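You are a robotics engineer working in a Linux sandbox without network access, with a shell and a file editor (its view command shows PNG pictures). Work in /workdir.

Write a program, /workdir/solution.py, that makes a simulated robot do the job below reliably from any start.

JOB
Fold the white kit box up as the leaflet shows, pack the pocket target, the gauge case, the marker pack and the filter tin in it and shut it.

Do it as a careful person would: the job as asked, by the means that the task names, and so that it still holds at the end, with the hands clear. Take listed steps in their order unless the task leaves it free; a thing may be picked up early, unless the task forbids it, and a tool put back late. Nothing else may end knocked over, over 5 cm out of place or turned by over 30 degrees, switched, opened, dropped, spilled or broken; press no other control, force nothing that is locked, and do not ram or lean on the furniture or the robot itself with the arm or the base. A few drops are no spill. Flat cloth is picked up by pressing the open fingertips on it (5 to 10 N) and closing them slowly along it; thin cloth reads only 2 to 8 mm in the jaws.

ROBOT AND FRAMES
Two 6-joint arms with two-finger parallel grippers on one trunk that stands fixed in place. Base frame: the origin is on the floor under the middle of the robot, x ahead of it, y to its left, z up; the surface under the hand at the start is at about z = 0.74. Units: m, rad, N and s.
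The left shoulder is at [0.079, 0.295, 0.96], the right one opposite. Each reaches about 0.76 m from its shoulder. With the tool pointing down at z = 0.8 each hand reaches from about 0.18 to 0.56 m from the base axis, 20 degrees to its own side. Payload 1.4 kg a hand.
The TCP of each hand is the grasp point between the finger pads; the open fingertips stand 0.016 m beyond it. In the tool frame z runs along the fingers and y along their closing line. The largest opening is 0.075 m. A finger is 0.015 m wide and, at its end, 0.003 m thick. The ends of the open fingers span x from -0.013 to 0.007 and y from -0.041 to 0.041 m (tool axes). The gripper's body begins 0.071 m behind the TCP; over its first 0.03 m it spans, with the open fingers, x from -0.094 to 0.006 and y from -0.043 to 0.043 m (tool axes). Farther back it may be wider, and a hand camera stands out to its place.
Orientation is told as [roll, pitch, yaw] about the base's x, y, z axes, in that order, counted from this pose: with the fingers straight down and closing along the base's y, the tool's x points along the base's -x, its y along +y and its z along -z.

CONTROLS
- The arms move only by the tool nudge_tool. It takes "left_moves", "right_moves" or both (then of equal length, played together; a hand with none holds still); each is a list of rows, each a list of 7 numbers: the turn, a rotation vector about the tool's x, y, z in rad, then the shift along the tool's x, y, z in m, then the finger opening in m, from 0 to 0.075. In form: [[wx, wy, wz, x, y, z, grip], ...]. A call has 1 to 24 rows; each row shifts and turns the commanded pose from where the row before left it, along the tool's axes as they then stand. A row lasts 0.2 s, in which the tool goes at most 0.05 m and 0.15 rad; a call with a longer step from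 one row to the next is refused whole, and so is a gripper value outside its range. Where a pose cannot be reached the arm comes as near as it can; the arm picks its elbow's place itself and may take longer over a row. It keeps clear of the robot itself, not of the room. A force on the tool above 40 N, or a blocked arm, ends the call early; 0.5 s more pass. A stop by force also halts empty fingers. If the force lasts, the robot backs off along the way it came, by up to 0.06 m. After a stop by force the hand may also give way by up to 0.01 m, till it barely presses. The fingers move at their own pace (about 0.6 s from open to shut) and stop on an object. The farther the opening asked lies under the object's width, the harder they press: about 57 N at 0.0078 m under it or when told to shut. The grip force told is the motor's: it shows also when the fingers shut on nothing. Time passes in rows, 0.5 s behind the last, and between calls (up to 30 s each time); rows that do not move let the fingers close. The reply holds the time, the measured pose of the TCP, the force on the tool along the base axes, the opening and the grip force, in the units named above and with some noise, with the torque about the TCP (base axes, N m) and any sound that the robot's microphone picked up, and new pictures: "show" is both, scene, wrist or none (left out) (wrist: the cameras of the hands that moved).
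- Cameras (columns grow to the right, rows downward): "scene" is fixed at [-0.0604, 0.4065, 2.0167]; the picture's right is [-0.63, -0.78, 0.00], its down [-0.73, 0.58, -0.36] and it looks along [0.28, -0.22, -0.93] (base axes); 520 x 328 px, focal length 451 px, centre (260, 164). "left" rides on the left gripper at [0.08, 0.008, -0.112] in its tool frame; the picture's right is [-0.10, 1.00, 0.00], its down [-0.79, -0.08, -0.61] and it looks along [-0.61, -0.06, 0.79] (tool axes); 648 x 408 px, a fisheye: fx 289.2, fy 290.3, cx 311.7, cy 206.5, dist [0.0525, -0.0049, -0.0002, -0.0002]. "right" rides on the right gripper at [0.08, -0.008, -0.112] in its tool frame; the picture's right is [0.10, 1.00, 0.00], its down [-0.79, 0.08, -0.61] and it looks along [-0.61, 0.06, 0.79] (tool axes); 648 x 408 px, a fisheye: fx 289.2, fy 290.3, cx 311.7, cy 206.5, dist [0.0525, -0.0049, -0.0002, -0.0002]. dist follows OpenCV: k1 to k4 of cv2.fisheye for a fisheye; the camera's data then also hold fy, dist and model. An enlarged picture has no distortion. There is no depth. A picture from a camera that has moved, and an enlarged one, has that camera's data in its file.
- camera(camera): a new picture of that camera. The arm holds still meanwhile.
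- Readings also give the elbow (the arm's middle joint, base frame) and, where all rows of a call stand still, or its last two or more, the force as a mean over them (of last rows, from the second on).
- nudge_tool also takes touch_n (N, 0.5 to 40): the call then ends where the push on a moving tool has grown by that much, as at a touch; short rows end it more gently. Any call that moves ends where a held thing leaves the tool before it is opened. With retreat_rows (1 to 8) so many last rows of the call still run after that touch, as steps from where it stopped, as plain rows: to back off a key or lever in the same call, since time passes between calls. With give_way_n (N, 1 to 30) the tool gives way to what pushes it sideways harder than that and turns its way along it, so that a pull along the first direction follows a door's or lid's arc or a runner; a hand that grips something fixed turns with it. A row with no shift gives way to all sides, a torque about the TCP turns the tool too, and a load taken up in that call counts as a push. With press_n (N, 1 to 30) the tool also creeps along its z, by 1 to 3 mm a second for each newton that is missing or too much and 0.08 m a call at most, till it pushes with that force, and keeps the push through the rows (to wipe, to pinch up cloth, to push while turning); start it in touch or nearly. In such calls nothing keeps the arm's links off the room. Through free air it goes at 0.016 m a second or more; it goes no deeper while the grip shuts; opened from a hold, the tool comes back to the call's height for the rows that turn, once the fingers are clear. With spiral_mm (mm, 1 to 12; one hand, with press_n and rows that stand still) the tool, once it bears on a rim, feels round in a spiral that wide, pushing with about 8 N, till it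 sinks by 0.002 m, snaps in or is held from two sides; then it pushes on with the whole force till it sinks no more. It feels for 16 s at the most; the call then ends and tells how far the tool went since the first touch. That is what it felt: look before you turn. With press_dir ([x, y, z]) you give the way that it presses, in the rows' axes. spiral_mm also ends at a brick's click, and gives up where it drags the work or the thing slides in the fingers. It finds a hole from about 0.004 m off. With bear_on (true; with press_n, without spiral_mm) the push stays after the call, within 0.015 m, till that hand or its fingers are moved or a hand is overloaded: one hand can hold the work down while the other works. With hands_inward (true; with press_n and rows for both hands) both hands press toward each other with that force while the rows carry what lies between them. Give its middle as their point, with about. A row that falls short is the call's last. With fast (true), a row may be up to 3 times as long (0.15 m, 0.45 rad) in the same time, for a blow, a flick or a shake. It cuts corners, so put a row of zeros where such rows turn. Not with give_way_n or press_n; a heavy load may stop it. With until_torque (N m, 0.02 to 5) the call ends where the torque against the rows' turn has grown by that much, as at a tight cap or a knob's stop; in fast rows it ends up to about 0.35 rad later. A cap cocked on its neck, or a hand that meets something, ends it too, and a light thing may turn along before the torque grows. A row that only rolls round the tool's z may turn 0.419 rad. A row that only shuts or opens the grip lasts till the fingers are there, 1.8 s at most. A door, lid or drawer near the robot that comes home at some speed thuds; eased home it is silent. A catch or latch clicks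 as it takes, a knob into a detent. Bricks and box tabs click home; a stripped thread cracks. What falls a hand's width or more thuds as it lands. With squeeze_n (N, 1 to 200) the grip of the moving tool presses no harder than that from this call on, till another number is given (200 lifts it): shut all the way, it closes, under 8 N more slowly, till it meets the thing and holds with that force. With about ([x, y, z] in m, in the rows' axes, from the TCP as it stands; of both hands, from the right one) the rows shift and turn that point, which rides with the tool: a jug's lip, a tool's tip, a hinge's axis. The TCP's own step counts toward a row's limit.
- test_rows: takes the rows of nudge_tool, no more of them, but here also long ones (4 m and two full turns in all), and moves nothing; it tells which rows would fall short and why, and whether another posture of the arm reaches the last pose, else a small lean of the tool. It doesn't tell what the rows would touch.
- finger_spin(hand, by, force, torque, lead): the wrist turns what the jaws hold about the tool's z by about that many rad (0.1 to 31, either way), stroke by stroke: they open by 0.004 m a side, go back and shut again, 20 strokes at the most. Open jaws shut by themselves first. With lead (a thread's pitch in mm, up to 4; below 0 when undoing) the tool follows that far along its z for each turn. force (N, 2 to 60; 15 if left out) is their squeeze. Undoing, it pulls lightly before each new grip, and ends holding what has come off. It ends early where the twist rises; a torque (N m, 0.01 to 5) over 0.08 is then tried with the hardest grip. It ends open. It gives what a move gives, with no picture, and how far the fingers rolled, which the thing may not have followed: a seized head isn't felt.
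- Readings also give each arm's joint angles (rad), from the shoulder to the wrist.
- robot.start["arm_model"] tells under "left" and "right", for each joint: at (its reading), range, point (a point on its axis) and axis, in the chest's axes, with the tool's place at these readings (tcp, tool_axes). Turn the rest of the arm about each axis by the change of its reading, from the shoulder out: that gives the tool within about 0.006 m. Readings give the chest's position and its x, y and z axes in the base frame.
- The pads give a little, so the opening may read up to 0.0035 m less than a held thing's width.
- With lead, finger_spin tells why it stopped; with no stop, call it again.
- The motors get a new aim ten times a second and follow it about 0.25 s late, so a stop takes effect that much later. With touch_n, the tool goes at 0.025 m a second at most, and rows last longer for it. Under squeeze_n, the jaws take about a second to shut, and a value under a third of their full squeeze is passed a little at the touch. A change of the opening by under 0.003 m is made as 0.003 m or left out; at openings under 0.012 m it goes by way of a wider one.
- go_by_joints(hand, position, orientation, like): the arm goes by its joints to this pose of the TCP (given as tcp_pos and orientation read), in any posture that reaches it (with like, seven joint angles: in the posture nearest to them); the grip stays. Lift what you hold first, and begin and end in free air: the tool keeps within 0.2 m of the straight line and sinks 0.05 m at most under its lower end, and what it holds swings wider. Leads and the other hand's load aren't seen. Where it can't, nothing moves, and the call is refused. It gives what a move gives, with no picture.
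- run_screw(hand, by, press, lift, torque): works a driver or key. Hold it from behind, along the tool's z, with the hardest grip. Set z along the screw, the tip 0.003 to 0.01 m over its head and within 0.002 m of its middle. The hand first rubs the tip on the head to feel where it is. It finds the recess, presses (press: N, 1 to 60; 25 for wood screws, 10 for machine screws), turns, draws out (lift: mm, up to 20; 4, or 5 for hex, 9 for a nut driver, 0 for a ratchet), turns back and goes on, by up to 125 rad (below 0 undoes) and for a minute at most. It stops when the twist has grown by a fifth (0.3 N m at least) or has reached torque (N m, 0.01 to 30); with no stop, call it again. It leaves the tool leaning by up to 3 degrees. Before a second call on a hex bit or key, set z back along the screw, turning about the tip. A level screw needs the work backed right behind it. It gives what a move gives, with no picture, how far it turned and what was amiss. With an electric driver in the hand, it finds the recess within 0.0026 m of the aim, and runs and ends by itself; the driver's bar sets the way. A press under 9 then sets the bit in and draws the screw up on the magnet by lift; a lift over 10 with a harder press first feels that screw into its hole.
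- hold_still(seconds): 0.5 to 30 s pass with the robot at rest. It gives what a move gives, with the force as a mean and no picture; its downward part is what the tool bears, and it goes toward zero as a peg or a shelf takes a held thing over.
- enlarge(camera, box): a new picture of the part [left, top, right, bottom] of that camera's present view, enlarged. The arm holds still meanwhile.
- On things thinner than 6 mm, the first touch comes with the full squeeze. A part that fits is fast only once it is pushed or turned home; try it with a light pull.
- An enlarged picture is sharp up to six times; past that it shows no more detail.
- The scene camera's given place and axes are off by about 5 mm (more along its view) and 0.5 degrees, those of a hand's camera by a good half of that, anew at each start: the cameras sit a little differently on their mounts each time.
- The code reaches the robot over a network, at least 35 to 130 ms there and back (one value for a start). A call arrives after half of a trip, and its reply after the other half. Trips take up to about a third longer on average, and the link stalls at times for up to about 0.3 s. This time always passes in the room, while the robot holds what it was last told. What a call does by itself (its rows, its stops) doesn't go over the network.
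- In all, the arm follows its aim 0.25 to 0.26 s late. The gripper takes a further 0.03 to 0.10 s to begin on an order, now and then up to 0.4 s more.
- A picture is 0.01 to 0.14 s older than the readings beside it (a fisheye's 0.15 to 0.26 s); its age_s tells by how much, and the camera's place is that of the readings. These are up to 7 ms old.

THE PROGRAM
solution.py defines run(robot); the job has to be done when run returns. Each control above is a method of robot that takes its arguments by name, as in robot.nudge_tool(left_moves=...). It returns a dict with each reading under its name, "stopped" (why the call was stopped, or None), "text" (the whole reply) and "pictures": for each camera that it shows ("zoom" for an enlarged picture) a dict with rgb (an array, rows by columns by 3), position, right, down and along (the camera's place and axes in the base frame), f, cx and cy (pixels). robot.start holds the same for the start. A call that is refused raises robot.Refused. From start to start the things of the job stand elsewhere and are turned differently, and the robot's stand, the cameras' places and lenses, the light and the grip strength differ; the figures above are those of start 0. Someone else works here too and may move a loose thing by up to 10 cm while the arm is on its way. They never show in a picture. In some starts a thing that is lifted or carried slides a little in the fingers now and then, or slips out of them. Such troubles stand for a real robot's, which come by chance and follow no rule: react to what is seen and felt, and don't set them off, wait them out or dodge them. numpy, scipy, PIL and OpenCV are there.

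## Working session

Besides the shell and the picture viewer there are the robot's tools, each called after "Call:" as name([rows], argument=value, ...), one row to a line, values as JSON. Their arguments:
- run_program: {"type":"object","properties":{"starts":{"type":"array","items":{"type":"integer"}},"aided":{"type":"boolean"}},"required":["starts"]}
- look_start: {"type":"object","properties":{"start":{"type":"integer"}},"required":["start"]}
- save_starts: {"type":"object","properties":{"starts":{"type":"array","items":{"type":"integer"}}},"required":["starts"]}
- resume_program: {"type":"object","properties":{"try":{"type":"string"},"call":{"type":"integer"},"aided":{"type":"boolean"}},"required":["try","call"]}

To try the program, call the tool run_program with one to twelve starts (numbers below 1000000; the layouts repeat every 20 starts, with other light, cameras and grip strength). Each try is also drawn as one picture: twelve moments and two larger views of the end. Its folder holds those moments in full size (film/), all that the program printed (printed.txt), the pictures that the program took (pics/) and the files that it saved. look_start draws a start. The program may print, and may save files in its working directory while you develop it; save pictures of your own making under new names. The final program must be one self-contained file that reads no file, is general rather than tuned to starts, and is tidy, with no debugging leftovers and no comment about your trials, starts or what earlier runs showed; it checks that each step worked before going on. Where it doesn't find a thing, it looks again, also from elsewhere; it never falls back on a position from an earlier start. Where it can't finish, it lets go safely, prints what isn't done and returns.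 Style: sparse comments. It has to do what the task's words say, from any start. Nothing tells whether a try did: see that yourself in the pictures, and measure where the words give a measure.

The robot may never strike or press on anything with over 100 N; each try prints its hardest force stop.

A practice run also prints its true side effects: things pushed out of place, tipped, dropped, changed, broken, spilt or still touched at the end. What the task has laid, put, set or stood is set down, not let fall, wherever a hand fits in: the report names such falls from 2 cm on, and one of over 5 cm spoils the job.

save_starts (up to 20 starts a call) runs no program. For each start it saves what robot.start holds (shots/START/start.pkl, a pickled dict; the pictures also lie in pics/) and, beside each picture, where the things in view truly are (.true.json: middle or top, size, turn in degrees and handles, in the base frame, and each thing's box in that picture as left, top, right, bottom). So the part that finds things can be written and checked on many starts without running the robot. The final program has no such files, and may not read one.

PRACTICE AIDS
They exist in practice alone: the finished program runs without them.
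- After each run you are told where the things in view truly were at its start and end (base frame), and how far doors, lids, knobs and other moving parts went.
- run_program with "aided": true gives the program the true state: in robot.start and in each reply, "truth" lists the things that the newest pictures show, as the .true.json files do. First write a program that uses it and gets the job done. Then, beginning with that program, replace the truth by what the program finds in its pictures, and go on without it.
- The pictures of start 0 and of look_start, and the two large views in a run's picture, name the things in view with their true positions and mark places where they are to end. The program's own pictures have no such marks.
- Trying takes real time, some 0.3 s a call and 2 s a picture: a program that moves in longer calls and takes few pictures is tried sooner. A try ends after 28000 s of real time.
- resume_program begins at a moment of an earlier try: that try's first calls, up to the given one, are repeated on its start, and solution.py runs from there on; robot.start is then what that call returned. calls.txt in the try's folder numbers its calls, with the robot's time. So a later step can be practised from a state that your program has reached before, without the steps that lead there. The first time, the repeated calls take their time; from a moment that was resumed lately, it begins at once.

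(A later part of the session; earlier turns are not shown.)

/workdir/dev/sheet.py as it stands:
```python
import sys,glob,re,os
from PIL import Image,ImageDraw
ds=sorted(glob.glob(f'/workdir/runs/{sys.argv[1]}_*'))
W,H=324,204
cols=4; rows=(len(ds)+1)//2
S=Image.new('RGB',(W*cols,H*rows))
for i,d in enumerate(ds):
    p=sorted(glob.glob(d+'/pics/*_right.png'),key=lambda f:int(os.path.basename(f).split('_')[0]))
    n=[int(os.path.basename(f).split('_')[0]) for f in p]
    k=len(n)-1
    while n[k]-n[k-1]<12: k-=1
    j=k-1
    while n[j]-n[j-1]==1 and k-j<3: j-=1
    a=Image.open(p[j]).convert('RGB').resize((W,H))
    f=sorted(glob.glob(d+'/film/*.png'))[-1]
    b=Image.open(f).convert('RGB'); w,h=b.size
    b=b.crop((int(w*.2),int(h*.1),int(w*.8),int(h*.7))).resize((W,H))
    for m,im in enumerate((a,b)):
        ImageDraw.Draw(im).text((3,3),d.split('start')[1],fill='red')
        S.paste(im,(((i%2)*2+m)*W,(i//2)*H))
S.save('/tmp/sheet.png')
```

Call:
run_program(starts=[350,351,352,353,354,355,356,357,358,359], aided=false)

```text
start 350: the program ran to its end; ended at 1502 s after 586 calls; force stops 1, the hardest at 40 N; side effects: none; picture: runs/137_start350/film.png
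truly, at the start (base frame, m): white kit box middle [0.439, 0.117, 0.741], turned 170.0 degrees; pocket target middle [0.393, -0.284, 0.752], turned -90.0 degrees; white kit box inside top [0.439, 0.115, 0.743], turned 170.0 degrees; gauge case middle [0.393, -0.36, 0.754], turned -90.0 degrees; marker pack middle [0.497, -0.284, 0.753], turned -90.0 degrees; filter tin middle [0.497, -0.36, 0.753], turned -90.0 degrees; white kit box right back ear middle [0.306, 0.029, 0.741], turned to 0.0 degrees (shut 90.0, open 0.0); white kit box right lid wing middle [0.296, -0.08, 0.741], turned to 0.0 degrees (shut 90.0, open 0.0); white kit box right side middle [0.325, 0.137, 0.741], turned to 0.0 degrees (shut 90.0, open 0.0); white kit box back wall middle [0.419, 0.008, 0.741], turned to -0.0 degrees (shut 90.0, open 0.0); white kit box lid middle [0.401, -0.096, 0.741], turned to 0.0 degrees (shut 90.0, open 0.0); white kit box lid flap middle [0.383, -0.196, 0.741], turned to 0.0 degrees (shut 90.0, open 0.0); white kit box right front ear middle [0.346, 0.248, 0.741], turned to -0.0 degrees (shut 90.0, open 0.0); kit goods tray middle [0.445, -0.322, 0.746], turned -90.0 degrees; white kit box left back ear middle [0.533, -0.012, 0.741], turned to 0.0 degrees (shut 90.0, open 0.0); white kit box left lid wing middle [0.504, -0.118, 0.741], turned to 0.0 degrees (shut 90.0, open 0.0)
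truly, at the end (base frame, m): white kit box middle [0.395, 0.071, 0.741], turned -1.0 degrees; pocket target middle [0.355, 0.108, 0.751], turned -91.0 degrees; white kit box inside top [0.395, 0.072, 0.743], turned -1.0 degrees; marker pack middle [0.35, 0.042, 0.752], turned -91.0 degrees; kit goods tray middle [0.445, -0.322, 0.746], turned -90.0 degrees; white kit box wall top middle [0.394, -0.013, 0.79], turned to 82.0 degrees (shut 90.0, open 0.0); white kit box front wall middle [0.394, -0.016, 0.766], turned to 89.5 degrees (shut 90.0, open 0.0); white kit box inner wall middle [0.394, -0.009, 0.767], turned to 97.1 degrees (shut 90.0, open 0.0); white kit box lid flap middle [0.394, -0.005, 0.764], turned to 85.2 degrees (shut 90.0, open 0.0); white kit box left side middle [0.303, 0.071, 0.766], turned to 89.6 degrees (shut 90.0, open 0.0); white kit box left lid wing middle [0.309, 0.076, 0.768], turned to 94.0 degrees (shut 90.0, open 0.0); white kit box lid middle [0.395, 0.078, 0.786], turned to 94.6 degrees (shut 90.0, open 0.0); white kit box right lid wing middle [0.48, 0.074, 0.768], turned to 95.5 degrees (shut 90.0, open 0.0); white kit box right side middle [0.486, 0.07, 0.766], turned to 90.2 degrees (shut 90.0, open 0.0); white kit box left back ear middle [0.331, 0.154, 0.766], turned to 90.1 degrees (shut 90.0, open 0.0)
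truly, parts that move: white kit box right back ear turns from 90 (shut) to 0 (open) degrees: 0 at the start, -48.8 to 154.4 on the way, 89.5 at the end; white kit box right lid wing turns from 90 (shut) to 0 (open) degrees: 0 at the start, 0 to 172 on the way, 95.5 at the end; white kit box right side turns from 90 (shut) to 0 (open) degrees: 0 at the start, 0 to 154.8 on the way, 90.2 at the end; white kit box back wall turns from 90 (shut) to 0 (open) degrees: -0 at the start, -1.5 to 90.5 on the way, 90.5 at the end; white kit box lid turns from 90 (shut) to 0 (open) degrees: 0 at the start, -2 to 94.8 on the way, 94.6 at the end; white kit box lid flap turns from 90 (shut) to 0 (open) degrees: 0 at the start, -0.2 to 127.2 on the way, 85.2 at the end; white kit box right front ear turns from 90 (shut) to 0 (open) degrees: -0 at the start, -48.4 to 155.8 on the way, 89.6 at the end; white kit box left back ear turns from 90 (shut) to 0 (open) degrees: 0 at the start, -76.6 to 154.3 on the way, 90.1 at the end

start 351: the program ran to its end; ended at 1329 s after 532 calls; force stops 1, the hardest at 40 N; side effects: none; picture: runs/137_start351/film.png
truly, at the start (base frame, m): white kit box middle [0.432, 0.195, 0.741], turned 169.0 degrees; pocket target middle [0.393, -0.234, 0.752], turned -90.0 degrees; white kit box inside top [0.432, 0.193, 0.743], turned 169.0 degrees; gauge case middle [0.393, -0.31, 0.754], turned -90.0 degrees; marker pack middle [0.497, -0.234, 0.753], turned -90.0 degrees; filter tin middle [0.497, -0.31, 0.753], turned -90.0 degrees; white kit box right back ear middle [0.298, 0.108, 0.741], turned to 0.0 degrees (shut 90.0, open 0.0); white kit box right lid wing middle [0.287, -0.001, 0.741], turned to 0.0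 degrees (shut 90.0, open 0.0); white kit box lid middle [0.391, -0.018, 0.741], turned to 0.0 degrees (shut 90.0, open 0.0); white kit box back wall middle [0.411, 0.086, 0.741], turned to -0.0 degrees (shut 90.0, open 0.0); white kit box right side middle [0.319, 0.217, 0.741], turned to 0.0 degrees (shut 90.0, open 0.0); white kit box lid flap middle [0.372, -0.117, 0.741], turned to 0.0 degrees (shut 90.0, open 0.0); white kit box left lid wing middle [0.495, -0.041, 0.741], turned to 0.0 degrees (shut 90.0, open 0.0); white kit box left back ear middle [0.525, 0.065, 0.741], turned to 0.0 degrees (shut 90.0, open 0.0); white kit box right front ear middle [0.34, 0.327, 0.741], turned to -0.0 degrees (shut 90.0, open 0.0); kit goods tray middle [0.445, -0.272, 0.746], turned -90.0 degrees
truly, at the end (base frame, m): white kit box middle [0.375, 0.071, 0.741], turned -1.0 degrees; pocket target middle [0.336, 0.107, 0.751], turned -91.0 degrees; white kit box inside top [0.375, 0.072, 0.743], turned -1.0 degrees; marker pack middle [0.333, 0.042, 0.752], turned -91.0 degrees; kit goods tray middle [0.445, -0.272, 0.746], turned -90.0 degrees; white kit box wall top middle [0.374, -0.013, 0.79], turned to 85.1 degrees (shut 90.0, open 0.0); white kit box front wall middle [0.374, -0.016, 0.766], turned to 89.4 degrees (shut 90.0, open 0.0); white kit box inner wall middle [0.374, -0.009, 0.766], turned to 94.0 degrees (shut 90.0, open 0.0); white kit box lid flap middle [0.374, -0.005, 0.764], turned to 85.2 degrees (shut 90.0, open 0.0); white kit box left side middle [0.284, 0.072, 0.766], turned to 89.6 degrees (shut 90.0, open 0.0); white kit box left lid wing middle [0.29, 0.076, 0.768], turned to 94.1 degrees (shut 90.0, open 0.0); white kit box lid middle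 [0.375, 0.078, 0.787], turned to 94.5 degrees (shut 90.0, open 0.0); white kit box right side middle [0.467, 0.069, 0.766], turned to 90.0 degrees (shut 90.0, open 0.0); white kit box right lid wing middle [0.461, 0.074, 0.768], turned to 93.5 degrees (shut 90.0, open 0.0); white kit box left back ear middle [0.312, 0.155, 0.766], turned to 89.5 degrees (shut 90.0, open 0.0); white kit box back wall middle [0.377, 0.158, 0.766], turned to 87.5 degrees (shut 90.0, open 0.0)
truly, parts that move: white kit box right back ear turns from 90 (shut) to 0 (open) degrees: 0 at the start, -25.4 to 154.7 on the way, 89.7 at the end; white kit box right lid wing turns from 90 (shut) to 0 (open) degrees: 0 at the start, 0 to 169.3 on the way, 93.5 at the end; white kit box lid turns from 90 (shut) to 0 (open) degrees: 0 at the start, -1.3 to 94.8 on the way, 94.5 at the end; white kit box back wall turns from 90 (shut) to 0 (open) degrees: -0 at the start, -0.9 to 90.5 on the way, 87.5 at the end; white kit box right side turns from 90 (shut) to 0 (open) degrees: 0 at the start, 0 to 146.9 on the way, 90 at the end; white kit box lid flap turns from 90 (shut) to 0 (open) degrees: 0 at the start, -1.3 to 127.9 on the way, 85.2 at the end; white kit box left lid wing turns from 90 (shut) to 0 (open) degrees: 0 at the start, 0 to 167.4 on the way, 94.1 at the end; white kit box left back ear turns from 90 (shut) to 0 (open) degrees: 0 at the start, -77.4 to 152.7 on the way, 89.5 at the end

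start 352: the program ran to its end; ended at 1258 s after 495 calls; force stops 0; side effects: none; picture: runs/137_start352/film.png
truly, at the start (base frame, m): white kit box middle [0.35, 0.171, 0.741], turned 173.0 degrees; pocket target middle [0.293, -0.234, 0.752], turned -90.0 degrees; white kit box inside top [0.35, 0.169, 0.743], turned 173.0 degrees; gauge case middle [0.293, -0.31, 0.754], turned -90.0 degrees; marker pack middle [0.397, -0.234, 0.753], turned -90.0 degrees; filter tin middle [0.397, -0.31, 0.753], turned -90.0 degrees; white kit box right back ear middle [0.222, 0.075, 0.741], turned to 0.0 degrees (shut 90.0, open 0.0); white kit box right lid wing middle [0.219, -0.035, 0.741], turned to 0.0 degrees (shut 90.0, open 0.0); white kit box back wall middle [0.337, 0.061, 0.741], turned to -0.0 degrees (shut 90.0, open 0.0); white kit box lid middle [0.325, -0.044, 0.741], turned to 0.0 degrees (shut 90.0, open 0.0); kit goods tray middle [0.345, -0.272, 0.746], turned -90.0 degrees; white kit box right side middle [0.235, 0.184, 0.741], turned to 0.0 degrees (shut 90.0, open 0.0); white kit box lid flap middle [0.313, -0.144, 0.741], turned to 0.0 degrees (shut 90.0, open 0.0); white kit box left lid wing middle [0.429, -0.06, 0.741], turned to 0.0 degrees (shut 90.0, open 0.0); white kit box left back ear middle [0.452, 0.048, 0.741], turned to 0.0 degrees (shut 90.0, open 0.0); white kit box left side middle [0.465, 0.157, 0.741], turned to 0.0 degrees (shut 90.0, open 0.0)
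truly, at the end (base frame, m): white kit box middle [0.39, 0.083, 0.741], turned -1.0 degrees; white kit box inside top [0.39, 0.085, 0.743], turned -1.0 degrees; marker pack middle [0.341, 0.057, 0.752], turned -90.0 degrees; kit goods tray middle [0.345, -0.272, 0.746], turned -90.0 degrees; white kit box wall top middle [0.388, 0.0, 0.79], turned to 85.7 degrees (shut 90.0, open 0.0); white kit box front wall middle [0.388, -0.004, 0.766], turned to 89.4 degrees (shut 90.0, open 0.0); white kit box inner wall middle [0.388, 0.003, 0.766], turned to 93.4 degrees (shut 90.0, open 0.0); white kit box lid flap middle [0.388, 0.008, 0.763], turned to 85.0 degrees (shut 90.0, open 0.0); white kit box left side middle [0.298, 0.085, 0.766], turned to 89.6 degrees (shut 90.0, open 0.0); white kit box left lid wing middle [0.304, 0.09, 0.767], turned to 93.6 degrees (shut 90.0, open 0.0); white kit box lid middle [0.39, 0.09, 0.786], turned to 94.8 degrees (shut 90.0, open 0.0); white kit box right side middle [0.481, 0.081, 0.766], turned to 90.3 degrees (shut 90.0, open 0.0); white kit box right lid wing middle [0.475, 0.086, 0.768], turned to 95.8 degrees (shut 90.0, open 0.0); white kit box left back ear middle [0.327, 0.168, 0.766], turned to 89.6 degrees (shut 90.0, open 0.0); white kit box back wall middle [0.392, 0.171, 0.766], turned to 87.6 degrees (shut 90.0, open 0.0)
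truly, parts that move: white kit box right back ear turns from 90 (shut) to 0 (open) degrees: 0 at the start, -50.5 to 154.9 on the way, 89.5 at the end; white kit box right lid wing turns from 90 (shut) to 0 (open) degrees: 0 at the start, 0 to 172 on the way, 95.8 at the end; white kit box back wall turns from 90 (shut) to 0 (open) degrees: -0 at the start, -0.8 to 90.5 on the way, 87.6 at the end; white kit box lid turns from 90 (shut) to 0 (open) degrees: 0 at the start, -1.2 to 94.8 on the way, 94.8 at the end; white kit box right side turns from 90 (shut) to 0 (open) degrees: 0 at the start, 0 to 155.3 on the way, 90.3 at the end; white kit box lid flap turns from 90 (shut) to 0 (open) degrees: 0 at the start, -0.1 to 127 on the way, 85 at the end; white kit box left lid wing turns from 90 (shut) to 0 (open) degrees: 0 at the start, 0 to 168.9 on the way, 93.6 at the end; white kit box left back ear turns from 90 (shut) to 0 (open) degrees: 0 at the start, -78.4 to 154.4 on the way, 89.6 at the end

start 353: the program ran to its end; ended at 1830 s after 728 calls; force stops 1, the hardest at 40 N; side effects: none; picture: runs/137_start353/film.png
truly, at the start (base frame, m): white kit box middle [0.402, 0.173, 0.741], turned 176.0 degrees; pocket target middle [0.343, -0.234, 0.752], turned -90.0 degrees; white kit box inside top [0.402, 0.171, 0.743], turned 176.0 degrees; gauge case middle [0.343, -0.31, 0.754], turned -90.0 degrees; marker pack middle [0.447, -0.234, 0.753], turned -90.0 degrees; filter tin middle [0.447, -0.31, 0.753], turned -90.0 degrees; white kit box right back ear middle [0.278, 0.072, 0.741], turned to 0.0 degrees (shut 90.0, open 0.0); white kit box right lid wing middle [0.28, -0.038, 0.741], turned to 0.0 degrees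 (shut 90.0, open 0.0); kit goods tray middle [0.395, -0.272, 0.746], turned -90.0 degrees; white kit box back wall middle [0.393, 0.062, 0.741], turned to -0.0 degrees (shut 90.0, open 0.0); white kit box lid flap middle [0.377, -0.144, 0.741], turned to 0.0 degrees (shut 90.0, open 0.0); white kit box right side middle [0.287, 0.182, 0.741], turned to 0.0 degrees (shut 90.0, open 0.0); white kit box lid middle [0.385, -0.043, 0.741], turned to 0.0 degrees (shut 90.0, open 0.0); white kit box left back ear middle [0.509, 0.054, 0.741], turned to 0.0 degrees (shut 90.0, open 0.0); white kit box left lid wing middle [0.49, -0.054, 0.741], turned to 0.0 degrees (shut 90.0, open 0.0); white kit box right front ear middle [0.296, 0.294, 0.741], turned to -0.0 degrees (shut 90.0, open 0.0)
truly, at the end (base frame, m): white kit box middle [0.41, 0.069, 0.741], turned -2.0 degrees; white kit box inside top [0.411, 0.071, 0.743], turned -2.0 degrees; marker pack middle [0.361, 0.043, 0.752], turned -92.0 degrees; filter tin middle [0.461, 0.039, 0.752], turned -93.0 degrees; kit goods tray middle [0.395, -0.272, 0.746], turned -90.0 degrees; white kit box wall top middle [0.408, -0.015, 0.79], turned to 86.2 degrees (shut 90.0, open 0.0); white kit box front wall middle [0.407, -0.018, 0.766], turned to 89.4 degrees (shut 90.0, open 0.0); white kit box inner wall middle [0.408, -0.011, 0.766], turned to 93.0 degrees (shut 90.0, open 0.0); white kit box lid flap middle [0.408, -0.006, 0.764], turned to 85.2 degrees (shut 90.0, open 0.0); white kit box left side middle [0.319, 0.072, 0.766], turned to 90.3 degrees (shut 90.0, open 0.0); white kit box left lid wing middle [0.324, 0.076, 0.768], turned to 90.4 degrees (shut 90.0, open 0.0); white kit box lid middle [0.411, 0.076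, 0.787], turned to 94.5 degrees (shut 90.0, open 0.0); white kit box right lid wing middle [0.496, 0.07, 0.768], turned to 93.7 degrees (shut 90.0, open 0.0); white kit box right side middle [0.502, 0.066, 0.766], turned to 90.2 degrees (shut 90.0, open 0.0); white kit box left back ear middle [0.349, 0.154, 0.765], turned to 89.5 degrees (shut 90.0, open 0.0)
truly, parts that move: white kit box right back ear turns from 90 (shut) to 0 (open) degrees: 0 at the start, -50.1 to 154.6 on the way, 90 at the end; white kit box right lid wing turns from 90 (shut) to 0 (open) degrees: 0 at the start, 0 to 172 on the way, 93.7 at the end; white kit box back wall turns from 90 (shut) to 0 (open) degrees: -0 at the start, -0.9 to 90.5 on the way, 88.8 at the end; white kit box lid flap turns from 90 (shut) to 0 (open) degrees: 0 at the start, -2.5 to 127.7 on the way, 85.2 at the end; white kit box right side turns from 90 (shut) to 0 (open) degrees: 0 at the start, 0 to 155.3 on the way, 90.2 at the end; white kit box lid turns from 90 (shut) to 0 (open) degrees: 0 at the start, -2.1 to 94.8 on the way, 94.5 at the end; white kit box left back ear turns from 90 (shut) to 0 (open) degrees: 0 at the start, -75.7 to 155.6 on the way, 89.5 at the end; white kit box left lid wing turns from 90 (shut) to 0 (open) degrees: 0 at the start, 0 to 166.7 on the way, 90.4 at the end

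start 354: the program ran to its end; ended at 1228 s after 486 calls; force stops 0; side effects: none; picture: runs/137_start354/film.png
truly, at the start (base frame, m): white kit box middle [0.406, 0.166, 0.741], turned 173.0 degrees; pocket target middle [0.343, -0.234, 0.752], turned -90.0 degrees; white kit box inside top [0.405, 0.165, 0.743], turned 173.0 degrees; gauge case middle [0.343, -0.31, 0.754], turned -90.0 degrees; marker pack middle [0.447, -0.234, 0.753], turned -90.0 degrees; filter tin middle [0.447, -0.31, 0.753], turned -90.0 degrees; kit goods tray middle [0.395, -0.272, 0.746], turned -90.0 degrees; white kit box right back ear middle [0.278, 0.071, 0.741], turned to 0.0 degrees (shut 90.0, open 0.0); white kit box right lid wing middle [0.275, -0.039, 0.741], turned to 0.0 degrees (shut 90.0, open 0.0); white kit box lid flap middle [0.368, -0.149, 0.741], turned to 0.0 degrees (shut 90.0, open 0.0); white kit box back wall middle [0.393, 0.056, 0.741], turned to -0.0 degrees (shut 90.0, open 0.0); white kit box lid middle [0.38, -0.048, 0.741], turned to 0.0 degrees (shut 90.0, open 0.0); white kit box right side middle [0.291, 0.18, 0.741], turned to 0.0 degrees (shut 90.0, open 0.0); white kit box left lid wing middle [0.485, -0.064, 0.741], turned to 0.0 degrees (shut 90.0, open 0.0); white kit box left back ear middle [0.507, 0.044, 0.741], turned to 0.0 degrees (shut 90.0, open 0.0); white kit box right front ear middle [0.304, 0.292, 0.741], turned to -0.0 degrees (shut 90.0, open 0.0)
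truly, at the end (base frame, m): white kit box middle [0.374, 0.06, 0.741], turned -3.0 degrees; pocket target middle [0.334, 0.096, 0.751], turned -93.0 degrees; white kit box inside top [0.374, 0.061, 0.743], turned -3.0 degrees; marker pack middle [0.326, 0.033, 0.752], turned -93.0 degrees; kit goods tray middle [0.395, -0.272, 0.746], turned -90.0 degrees; white kit box wall top middle [0.37, -0.024, 0.79], turned to 86.2 degrees (shut 90.0, open 0.0); white kit box front wall middle [0.37, -0.027, 0.766], turned to 89.4 degrees (shut 90.0, open 0.0); white kit box inner wall middle [0.37, -0.02, 0.766], turned to 92.9 degrees (shut 90.0, open 0.0); white kit box lid flap middle [0.37, -0.016, 0.764], turned to 85.2 degrees (shut 90.0, open 0.0); white kit box left side middle [0.283, 0.064, 0.766], turned to 89.6 degrees (shut 90.0, open 0.0); white kit box left lid wing middle [0.289, 0.069, 0.768], turned to 93.0 degrees (shut 90.0, open 0.0); white kit box lid middle [0.375, 0.067, 0.787], turned to 94.5 degrees (shut 90.0, open 0.0); white kit box right side middle [0.466, 0.055, 0.766], turned to 89.8 degrees (shut 90.0, open 0.0); white kit box right lid wing middle [0.46, 0.06, 0.768], turned to 93.7 degrees (shut 90.0, open 0.0); white kit box left back ear middle [0.314, 0.146, 0.766], turned to 89.6 degrees (shut 90.0, open 0.0)
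truly, parts that move: white kit box right back ear turns from 90 (shut) to 0 (open) degrees: 0 at the start, -28.2 to 155.3 on the way, 89.8 at the end; white kit box right lid wing turns from 90 (shut) to 0 (open) degrees: 0 at the start, 0 to 169.7 on the way, 93.7 at the end; white kit box lid flap turns from 90 (shut) to 0 (open) degrees: 0 at the start, -2.2 to 127.6 on the way, 85.2 at the end; white kit box back wall turns from 90 (shut) to 0 (open) degrees: -0 at the start, -1.5 to 90.5 on the way, 87.5 at the end; white kit box lid turns from 90 (shut) to 0 (open) degrees: 0 at the start, -0.9 to 94.6 on the way, 94.5 at the end; white kit box right side turns from 90 (shut) to 0 (open) degrees: 0 at the start, 0 to 148.3 on the way, 89.8 at the end; white kit box left lid wing turns from 90 (shut) to 0 (open) degrees: 0 at the start, 0 to 169.5 on the way, 93 at the end; white kit box left back ear turns from 90 (shut) to 0 (open) degrees: 0 at the start, -77.1 to 154.8 on the way, 89.6 at the end

start 355: the program ran to its end; ended at 1730 s after 685 calls; force stops 0; side effects: none; picture: runs/137_start355/film.png
truly, at the start (base frame, m): white kit box middle [0.436, 0.157, 0.741], turned 168.0 degrees; pocket target middle [0.393, -0.234, 0.752], turned -90.0 degrees; white kit box inside top [0.436, 0.156, 0.743], turned 168.0 degrees; gauge case middle [0.393, -0.31, 0.754], turned -90.0 degrees; marker pack middle [0.497, -0.234, 0.753], turned -90.0 degrees; filter tin middle [0.497, -0.31, 0.753], turned -90.0 degrees; white kit box right lid wing middle [0.288, -0.036, 0.741], turned to 0.0 degrees (shut 90.0, open 0.0); white kit box right back ear middle [0.301, 0.073, 0.741], turned to 0.0 degrees (shut 90.0, open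 0.0); white kit box lid middle [0.392, -0.054, 0.741], turned to 0.0 degrees (shut 90.0, open 0.0); white kit box back wall middle [0.413, 0.049, 0.741], turned to -0.0 degrees (shut 90.0, open 0.0); white kit box right side middle [0.323, 0.181, 0.741], turned to 0.0 degrees (shut 90.0, open 0.0); white kit box lid flap middle [0.371, -0.153, 0.741], turned to 0.0 degrees (shut 90.0, open 0.0); kit goods tray middle [0.445, -0.272, 0.746], turned -90.0 degrees; white kit box left lid wing middle [0.495, -0.079, 0.741], turned to 0.0 degrees (shut 90.0, open 0.0); white kit box left back ear middle [0.527, 0.026, 0.741], turned to 0.0 degrees (shut 90.0, open 0.0); white kit box right front ear middle [0.346, 0.291, 0.741], turned to -0.0 degrees (shut 90.0, open 0.0)
truly, at the end (base frame, m): white kit box middle [0.395, 0.063, 0.741], turned -5.0 degrees; pocket target middle [0.359, 0.103, 0.751], turned -94.0 degrees; white kit box inside top [0.395, 0.065, 0.743], turned -5.0 degrees; gauge case middle [0.44, 0.092, 0.753], turned -94.0 degrees; marker pack middle [0.35, 0.039, 0.752], turned -95.0 degrees; filter tin middle [0.446, 0.03, 0.752], turned -94.0 degrees; kit goods tray middle [0.445, -0.273, 0.746], turned -90.0 degrees; white kit box wall top middle [0.389, -0.02, 0.79], turned to 85.8 degrees (shut 90.0, open 0.0); white kit box front wall middle [0.388, -0.023, 0.766], turned to 89.4 degrees (shut 90.0, open 0.0); white kit box inner wall middle [0.389, -0.016, 0.766], turned to 93.3 degrees (shut 90.0, open 0.0); white kit box lid flap middle [0.389, -0.012, 0.764], turned to 85.1 degrees (shut 90.0, open 0.0); white kit box left side middle [0.304, 0.071, 0.766], turned to 89.6 degrees (shut 90.0, open 0.0); white kit box left lid wing middle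 [0.309, 0.075, 0.768], turned to 91.6 degrees (shut 90.0, open 0.0); white kit box lid middle [0.396, 0.07, 0.786], turned to 94.6 degrees (shut 90.0, open 0.0); white kit box right side middle [0.486, 0.056, 0.766], turned to 90.3 degrees (shut 90.0, open 0.0); white kit box right lid wing middle [0.481, 0.061, 0.768], turned to 93.3 degrees (shut 90.0, open 0.0)
truly, parts that move: white kit box right lid wing turns from 90 (shut) to 0 (open) degrees: 0 at the start, 0 to 171.4 on the way, 93.3 at the end; white kit box right back ear turns from 90 (shut) to 0 (open) degrees: 0 at the start, -56.7 to 154.9 on the way, 89.8 at the end; white kit box lid turns from 90 (shut) to 0 (open) degrees: 0 at the start, -1.9 to 94.8 on the way, 94.6 at the end; white kit box back wall turns from 90 (shut) to 0 (open) degrees: -0 at the start, -0.9 to 90.5 on the way, 87.5 at the end; white kit box right side turns from 90 (shut) to 0 (open) degrees: 0 at the start, 0 to 157.3 on the way, 90.3 at the end; white kit box lid flap turns from 90 (shut) to 0 (open) degrees: 0 at the start, -1.5 to 127.7 on the way, 85.1 at the end; white kit box left lid wing turns from 90 (shut) to 0 (open) degrees: 0 at the start, 0 to 170 on the way, 91.6 at the end; white kit box left back ear turns from 90 (shut) to 0 (open) degrees: 0 at the start, -76.3 to 155.6 on the way, 89.6 at the end

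start 356: the program ran to its end; ended at 1339 s after 542 calls; force stops 0; side effects: none; picture: runs/137_start356/film.png
truly, at the start (base frame, m): white kit box middle [0.455, 0.169, 0.741], turned 169.0 degrees; pocket target middle [0.343, -0.234, 0.752], turned -90.0 degrees; white kit box inside top [0.455, 0.168, 0.743], turned 169.0 degrees; gauge case middle [0.343, -0.31, 0.754], turned -90.0 degrees; marker pack middle [0.447, -0.234, 0.753], turned -90.0 degrees; filter tin middle [0.447, -0.31, 0.753], turned -90.0 degrees; white kit box right back ear middle [0.321, 0.084, 0.741], turned to 0.0 degrees (shut 90.0, open 0.0); white kit box right lid wing middle [0.309, -0.025, 0.741], turned to 0.0 degrees (shut 90.0, open 0.0); kit goods tray middle [0.395, -0.272, 0.746], turned -90.0 degrees; white kit box lid middle [0.413, -0.043, 0.741], turned to 0.0 degrees (shut 90.0, open 0.0); white kit box back wall middle [0.434, 0.061, 0.741], turned to -0.0 degrees (shut 90.0, open 0.0); white kit box right side middle [0.342, 0.192, 0.741], turned to 0.0 degrees (shut 90.0, open 0.0); white kit box lid flap middle [0.393, -0.142, 0.741], turned to 0.0 degrees (shut 90.0, open 0.0); white kit box left lid wing middle [0.516, -0.067, 0.741], turned to 0.0 degrees (shut 90.0, open 0.0); white kit box left back ear middle [0.547, 0.039, 0.741], turned to 0.0 degrees (shut 90.0, open 0.0); white kit box right front ear middle [0.364, 0.302, 0.741], turned to -0.0 degrees (shut 90.0, open 0.0)
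truly, at the end (base frame, m): white kit box middle [0.382, 0.067, 0.741], turned -1.0 degrees; pocket target middle [0.342, 0.101, 0.751], turned -91.0 degrees; white kit box inside top [0.382, 0.069, 0.743], turned -1.0 degrees; gauge case middle [0.425, 0.1, 0.753], turned -91.0 degrees; marker pack middle [0.337, 0.037, 0.752], turned -91.0 degrees; kit goods tray middle [0.395, -0.272, 0.746], turned -90.0 degrees; white kit box wall top middle [0.381, -0.017, 0.79], turned to 83.9 degrees (shut 90.0, open 0.0); white kit box front wall middle [0.381, -0.02, 0.766], turned to 89.4 degrees (shut 90.0, open 0.0); white kit box inner wall middle [0.381, -0.013, 0.767], turned to 95.2 degrees (shut 90.0, open 0.0); white kit box lid flap middle [0.381, -0.008, 0.763], turned to 85.3 degrees (shut 90.0, open 0.0); white kit box left side middle [0.291, 0.069, 0.766], turned to 89.7 degrees (shut 90.0, open 0.0); white kit box left lid wing middle [0.296, 0.073, 0.768], turned to 93.1 degrees (shut 90.0, open 0.0); white kit box lid middle [0.382, 0.074, 0.786], turned to 94.5 degrees (shut 90.0, open 0.0); white kit box right lid wing middle [0.467, 0.07, 0.768], turned to 95.9 degrees (shut 90.0, open 0.0); white kit box right side middle [0.474, 0.065, 0.766], turned to 89.7 degrees (shut 90.0, open 0.0); white kit box left back ear middle [0.319, 0.15, 0.766], turned to 92.0 degrees (shut 90.0, open 0.0)
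truly, parts that move: white kit box right back ear turns from 90 (shut) to 0 (open) degrees: 0 at the start, -11.5 to 155.1 on the way, 89.7 at the end; white kit box right lid wing turns from 90 (shut) to 0 (open) degrees: 0 at the start, 0 to 171.5 on the way, 95.9 at the end; white kit box lid turns from 90 (shut) to 0 (open) degrees: 0 at the start, -1 to 94.5 on the way, 94.5 at the end; white kit box back wall turns from 90 (shut) to 0 (open) degrees: -0 at the start, -1.3 to 90.5 on the way, 90.5 at the end; white kit box right side turns from 90 (shut) to 0 (open) degrees: 0 at the start, 0 to 141.5 on the way, 89.7 at the end; white kit box lid flap turns from 90 (shut) to 0 (open) degrees: 0 at the start, -1.9 to 118.5 on the way, 85.3 at the end; white kit box left lid wing turns from 90 (shut) to 0 (open) degrees: 0 at the start, 0 to 169.2 on the way, 93.1 at the end; white kit box left back ear turns from 90 (shut) to 0 (open) degrees: 0 at the start, -76.8 to 155.2 on the way, 92 at the end

start 357: the program ran to its end; ended at 1698 s after 679 calls; force stops 0; side effects: none; picture: runs/137_start357/film.png
truly, at the start (base frame, m): white kit box middle [0.394, 0.13, 0.741], turned -162.0 degrees; pocket target middle [0.343, -0.284, 0.752], turned -90.0 degrees; white kit box inside top [0.394, 0.128, 0.743], turned -162.0 degrees; gauge case middle [0.343, -0.36, 0.754], turned -90.0 degrees; marker pack middle [0.447, -0.284, 0.753], turned -90.0 degrees; filter tin middle [0.447, -0.36, 0.753], turned -90.0 degrees; white kit box right side middle [0.284, 0.094, 0.741], turned to 0.0 degrees (shut 90.0, open 0.0); white kit box right back ear middle [0.319, -0.011, 0.741], turned to 0.0 degrees (shut 90.0, open 0.0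); white kit box back wall middle [0.428, 0.025, 0.741], turned to -0.0 degrees (shut 90.0, open 0.0); white kit box right front ear middle [0.249, 0.2, 0.741], turned to -0.0 degrees (shut 90.0, open 0.0); white kit box right lid wing middle [0.362, -0.112, 0.741], turned to 0.0 degrees (shut 90.0, open 0.0); white kit box lid middle [0.461, -0.076, 0.741], turned to 0.0 degrees (shut 90.0, open 0.0); white kit box front wall middle [0.359, 0.235, 0.741], turned to -0.0 degrees (shut 90.0, open 0.0); kit goods tray middle [0.395, -0.322, 0.746], turned -90.0 degrees; white kit box wall top middle [0.351, 0.261, 0.741], turned to -0.0 degrees (shut 90.0, open 0.0); white kit box left side middle [0.504, 0.166, 0.741], turned to 0.0 degrees (shut 90.0, open 0.0)
truly, at the end (base frame, m): white kit box middle [0.422, 0.056, 0.741], turned -3.0 degrees; white kit box inside top [0.422, 0.057, 0.743], turned -3.0 degrees; marker pack middle [0.376, 0.03, 0.752], turned -93.0 degrees; kit goods tray middle [0.395, -0.322, 0.746], turned -90.0 degrees; white kit box wall top middle [0.417, -0.028, 0.79], turned to 80.8 degrees (shut 90.0, open 0.0); white kit box front wall middle [0.417, -0.031, 0.766], turned to 89.5 degrees (shut 90.0, open 0.0); white kit box inner wall middle [0.418, -0.024, 0.767], turned to 98.2 degrees (shut 90.0, open 0.0); white kit box lid flap middle [0.418, -0.019, 0.763], turned to 84.9 degrees (shut 90.0, open 0.0); white kit box left side middle [0.33, 0.06, 0.766], turned to 89.6 degrees (shut 90.0, open 0.0); white kit box left lid wing middle [0.335, 0.065, 0.767], turned to 89.2 degrees (shut 90.0, open 0.0); white kit box lid middle [0.422, 0.063, 0.786], turned to 94.8 degrees (shut 90.0, open 0.0); white kit box right side middle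 [0.513, 0.051, 0.766], turned to 90.8 degrees (shut 90.0, open 0.0); white kit box right lid wing middle [0.508, 0.056, 0.767], turned to 92.7 degrees (shut 90.0, open 0.0); white kit box left back ear middle [0.361, 0.142, 0.766], turned to 89.6 degrees (shut 90.0, open 0.0)
truly, parts that move: white kit box right side turns from 90 (shut) to 0 (open) degrees: 0 at the start, 0 to 162.6 on the way, 90.8 at the end; white kit box right back ear turns from 90 (shut) to 0 (open) degrees: 0 at the start, -77.2 to 154.7 on the way, 89.7 at the end; white kit box back wall turns from 90 (shut) to 0 (open) degrees: -0 at the start, -1.1 to 90.5 on the way, 90.5 at the end; white kit box right front ear turns from 90 (shut) to 0 (open) degrees: -0 at the start, -76.9 to 155.3 on the way, 89.6 at the end; white kit box right lid wing turns from 90 (shut) to 0 (open) degrees: 0 at the start, 0 to 172 on the way, 92.7 at the end; white kit box lid turns from 90 (shut) to 0 (open) degrees: 0 at the start, -1.9 to 94.8 on the way, 94.8 at the end; white kit box front wall turns from 90 (shut) to 0 (open) degrees: -0 at the start, -0.5 to 90.6 on the way, 89.5 at the end; white kit box wall top turns from 90 (shut) to 0 (open) degrees: -0 at the start, -0 to 82.4 on the way, 80.8 at the end

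start 358: the program ran to its end; ended at 1665 s after 671 calls; force stops 0; side effects: none; picture: runs/137_start358/film.png
truly, at the start (base frame, m): white kit box middle [0.349, 0.226, 0.741], turned 177.0 degrees; pocket target middle [0.293, -0.184, 0.752], turned -90.0 degrees; white kit box inside top [0.349, 0.225, 0.743], turned 177.0 degrees; gauge case middle [0.293, -0.26, 0.754], turned -90.0 degrees; marker pack middle [0.397, -0.184, 0.753], turned -90.0 degrees; filter tin middle [0.397, -0.26, 0.753], turned -90.0 degrees; white kit box right lid wing middle [0.232, 0.013, 0.741], turned to 0.0 degrees (shut 90.0, open 0.0); kit goods tray middle [0.345, -0.222, 0.746], turned -90.0 degrees; white kit box lid middle [0.338, 0.01, 0.741], turned to 0.0 degrees (shut 90.0, open 0.0); white kit box right back ear middle [0.228, 0.122, 0.741], turned to 0.0 degrees (shut 90.0, open 0.0); white kit box back wall middle [0.343, 0.116, 0.741], turned to -0.0 degrees (shut 90.0, open 0.0); white kit box lid flap middle [0.332, -0.091, 0.741], turned to 0.0 degrees (shut 90.0, open 0.0); white kit box left lid wing middle [0.443, 0.002, 0.741], turned to 0.0 degrees (shut 90.0, open 0.0); white kit box right side middle [0.233, 0.232, 0.741], turned to 0.0 degrees (shut 90.0, open 0.0); white kit box left back ear middle [0.458, 0.11, 0.741], turned to 0.0 degrees (shut 90.0, open 0.0); white kit box left side middle [0.464, 0.22, 0.741], turned to 0.0 degrees (shut 90.0, open 0.0)
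truly, at the end (base frame, m): white kit box middle [0.381, 0.064, 0.741], turned 0.0 degrees; white kit box inside top [0.381, 0.065, 0.743], turned 0.0 degrees; marker pack middle [0.333, 0.035, 0.752], turned -89.0 degrees; kit goods tray middle [0.345, -0.222, 0.746], turned -90.0 degrees; white kit box wall top middle [0.381, -0.02, 0.79], turned to 82.4 degrees (shut 90.0, open 0.0); white kit box front wall middle [0.382, -0.023, 0.766], turned to 89.5 degrees (shut 90.0, open 0.0); white kit box inner wall middle [0.381, -0.016, 0.767], turned to 96.7 degrees (shut 90.0, open 0.0); white kit box lid flap middle [0.381, -0.011, 0.764], turned to 85.1 degrees (shut 90.0, open 0.0); white kit box left side middle [0.289, 0.063, 0.766], turned to 89.6 degrees (shut 90.0, open 0.0); white kit box left lid wing middle [0.294, 0.068, 0.768], turned to 90.5 degrees (shut 90.0, open 0.0); white kit box lid middle [0.381, 0.071, 0.786], turned to 94.6 degrees (shut 90.0, open 0.0); white kit box right side middle [0.473, 0.064, 0.766], turned to 89.6 degrees (shut 90.0, open 0.0); white kit box right lid wing middle [0.468, 0.069, 0.768], turned to 90.6 degrees (shut 90.0, open 0.0); white kit box left back ear middle [0.316, 0.147, 0.766], turned to 89.7 degrees (shut 90.0, open 0.0)
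truly, parts that move: white kit box right lid wing turns from 90 (shut) to 0 (open) degrees: 0 at the start, 0 to 165.9 on the way, 90.6 at the end; white kit box lid turns from 90 (shut) to 0 (open) degrees: 0 at the start, -1.9 to 94.8 on the way, 94.6 at the end; white kit box right back ear turns from 90 (shut) to 0 (open) degrees: 0 at the start, -50.7 to 155 on the way, 89.8 at the end; white kit box back wall turns from 90 (shut) to 0 (open) degrees: -0 at the start, -0.7 to 90.5 on the way, 90.5 at the end; white kit box lid flap turns from 90 (shut) to 0 (open) degrees: 0 at the start, -2 to 127.8 on the way, 85.1 at the end; white kit box left lid wing turns from 90 (shut) to 0 (open) degrees: 0 at the start, 0 to 165.7 on the way, 90.5 at the end; white kit box right side turns from 90 (shut) to 0 (open) degrees: 0 at the start, 0 to 155.4 on the way, 89.6 at the end; white kit box left back ear turns from 90 (shut) to 0 (open) degrees: 0 at the start, -72.2 to 155.2 on the way, 89.7 at the end

start 359: the program ran to its end; ended at 1644 s after 655 calls; force stops 0; side effects: none; picture: runs/137_start359/film.png
truly, at the start (base frame, m): white kit box middle [0.409, 0.13, 0.741], turned 169.0 degrees; pocket target middle [0.293, -0.284, 0.752], turned -90.0 degrees; white kit box inside top [0.409, 0.128, 0.743], turned 169.0 degrees; gauge case middle [0.293, -0.36, 0.754], turned -90.0 degrees; marker pack middle [0.397, -0.284, 0.753], turned -90.0 degrees; filter tin middle [0.397, -0.36, 0.753], turned -90.0 degrees; white kit box right back ear middle [0.276, 0.043, 0.741], turned to 0.0 degrees (shut 90.0, open 0.0); kit goods tray middle [0.345, -0.322, 0.746], turned -90.0 degrees; white kit box right lid wing middle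 [0.265, -0.066, 0.741], turned to 0.0 degrees (shut 90.0, open 0.0); white kit box right side middle [0.296, 0.151, 0.741], turned to 0.0 degrees (shut 90.0, open 0.0); white kit box back wall middle [0.389, 0.021, 0.741], turned to -0.0 degrees (shut 90.0, open 0.0); white kit box lid middle [0.37, -0.083, 0.741], turned to 0.0 degrees (shut 90.0, open 0.0); white kit box lid flap middle [0.351, -0.182, 0.741], turned to 0.0 degrees (shut 90.0, open 0.0); white kit box right front ear middle [0.316, 0.262, 0.741], turned to -0.0 degrees (shut 90.0, open 0.0); white kit box left back ear middle [0.503, 0.0, 0.741], turned to 0.0 degrees (shut 90.0, open 0.0); white kit box left lid wing middle [0.473, -0.105, 0.741], turned to 0.0 degrees (shut 90.0, open 0.0)
truly, at the end (base frame, m): white kit box middle [0.394, 0.075, 0.741], turned 0.0 degrees; white kit box inside top [0.394, 0.077, 0.743], turned 0.0 degrees; marker pack middle [0.35, 0.048, 0.752], turned -88.0 degrees; kit goods tray middle [0.345, -0.322, 0.746], turned -90.0 degrees; white kit box wall top middle [0.395, -0.008, 0.79], turned to 83.8 degrees (shut 90.0, open 0.0); white kit box front wall middle [0.395, -0.012, 0.766], turned to 89.4 degrees (shut 90.0, open 0.0); white kit box inner wall middle [0.394, -0.004, 0.767], turned to 95.3 degrees (shut 90.0, open 0.0); white kit box lid flap middle [0.394, 0.0, 0.764], turned to 85.2 degrees (shut 90.0, open 0.0); white kit box left side middle [0.302, 0.075, 0.766], turned to 89.6 degrees (shut 90.0, open 0.0); white kit box left lid wing middle [0.307, 0.079, 0.768], turned to 89.3 degrees (shut 90.0, open 0.0); white kit box lid middle [0.394, 0.082, 0.787], turned to 94.5 degrees (shut 90.0, open 0.0); white kit box right lid wing middle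 [0.479, 0.081, 0.768], turned to 95.1 degrees (shut 90.0, open 0.0); white kit box right side middle [0.485, 0.076, 0.766], turned to 90.0 degrees (shut 90.0, open 0.0); kit box leaflet middle [0.669, -0.055, 0.873], turned -94.0 degrees; white kit box left back ear middle [0.329, 0.158, 0.766], turned to 89.7 degrees (shut 90.0, open 0.0)
truly, parts that move: white kit box right back ear turns from 90 (shut) to 0 (open) degrees: 0 at the start, -78.8 to 155.4 on the way, 89.9 at the end; white kit box right lid wing turns from 90 (shut) to 0 (open) degrees: 0 at the start, 0 to 171.4 on the way, 95.1 at the end; white kit box right side turns from 90 (shut) to 0 (open) degrees: 0 at the start, 0 to 162.9 on the way, 90 at the end; white kit box back wall turns from 90 (shut) to 0 (open) degrees: -0 at the start, -0.6 to 90.5 on the way, 90.5 at the end; white kit box lid turns from 90 (shut) to 0 (open) degrees: 0 at the start, -1.8 to 94.6 on the way, 94.5 at the end; white kit box lid flap turns from 90 (shut) to 0 (open) degrees: 0 at the start, -1.4 to 127.6 on the way, 85.2 at the end; white kit box right front ear turns from 90 (shut) to 0 (open) degrees: -0 at the start, -78.7 to 155 on the way, 89.6 at the end; white kit box left back ear turns from 90 (shut) to 0 (open) degrees: 0 at the start, -76.7 to 153.9 on the way, 89.7 at the end
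```

```bash
cd /workdir; cmp solution.py dev/final_v4.py && cmp solution.py runs/137_start350/solution.py && echo same; for d in runs/137_*; do echo -n "$(cat $d/printed.txt | wc -c) "; done; echo; grep -n "truth\|open(\|pickle\|CFG\|print(" solution.py; cd dev; python3 sheet.py 137
```

```text
same
0 0 0 0 0 0 0 0 0 0 
1900:        print('Not done:', trouble)
```

View /tmp/sheet.png

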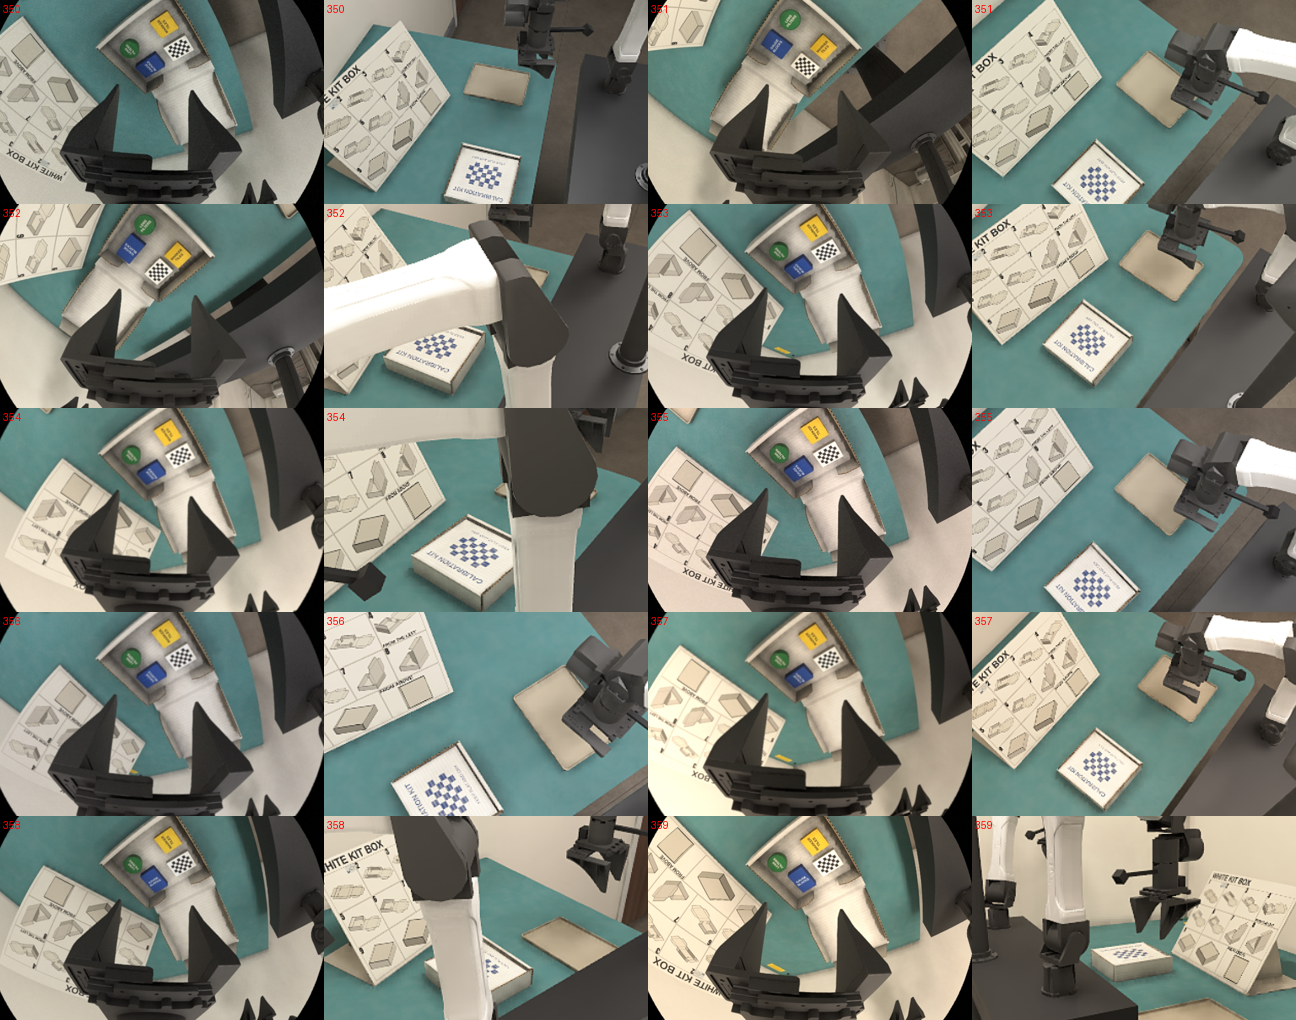

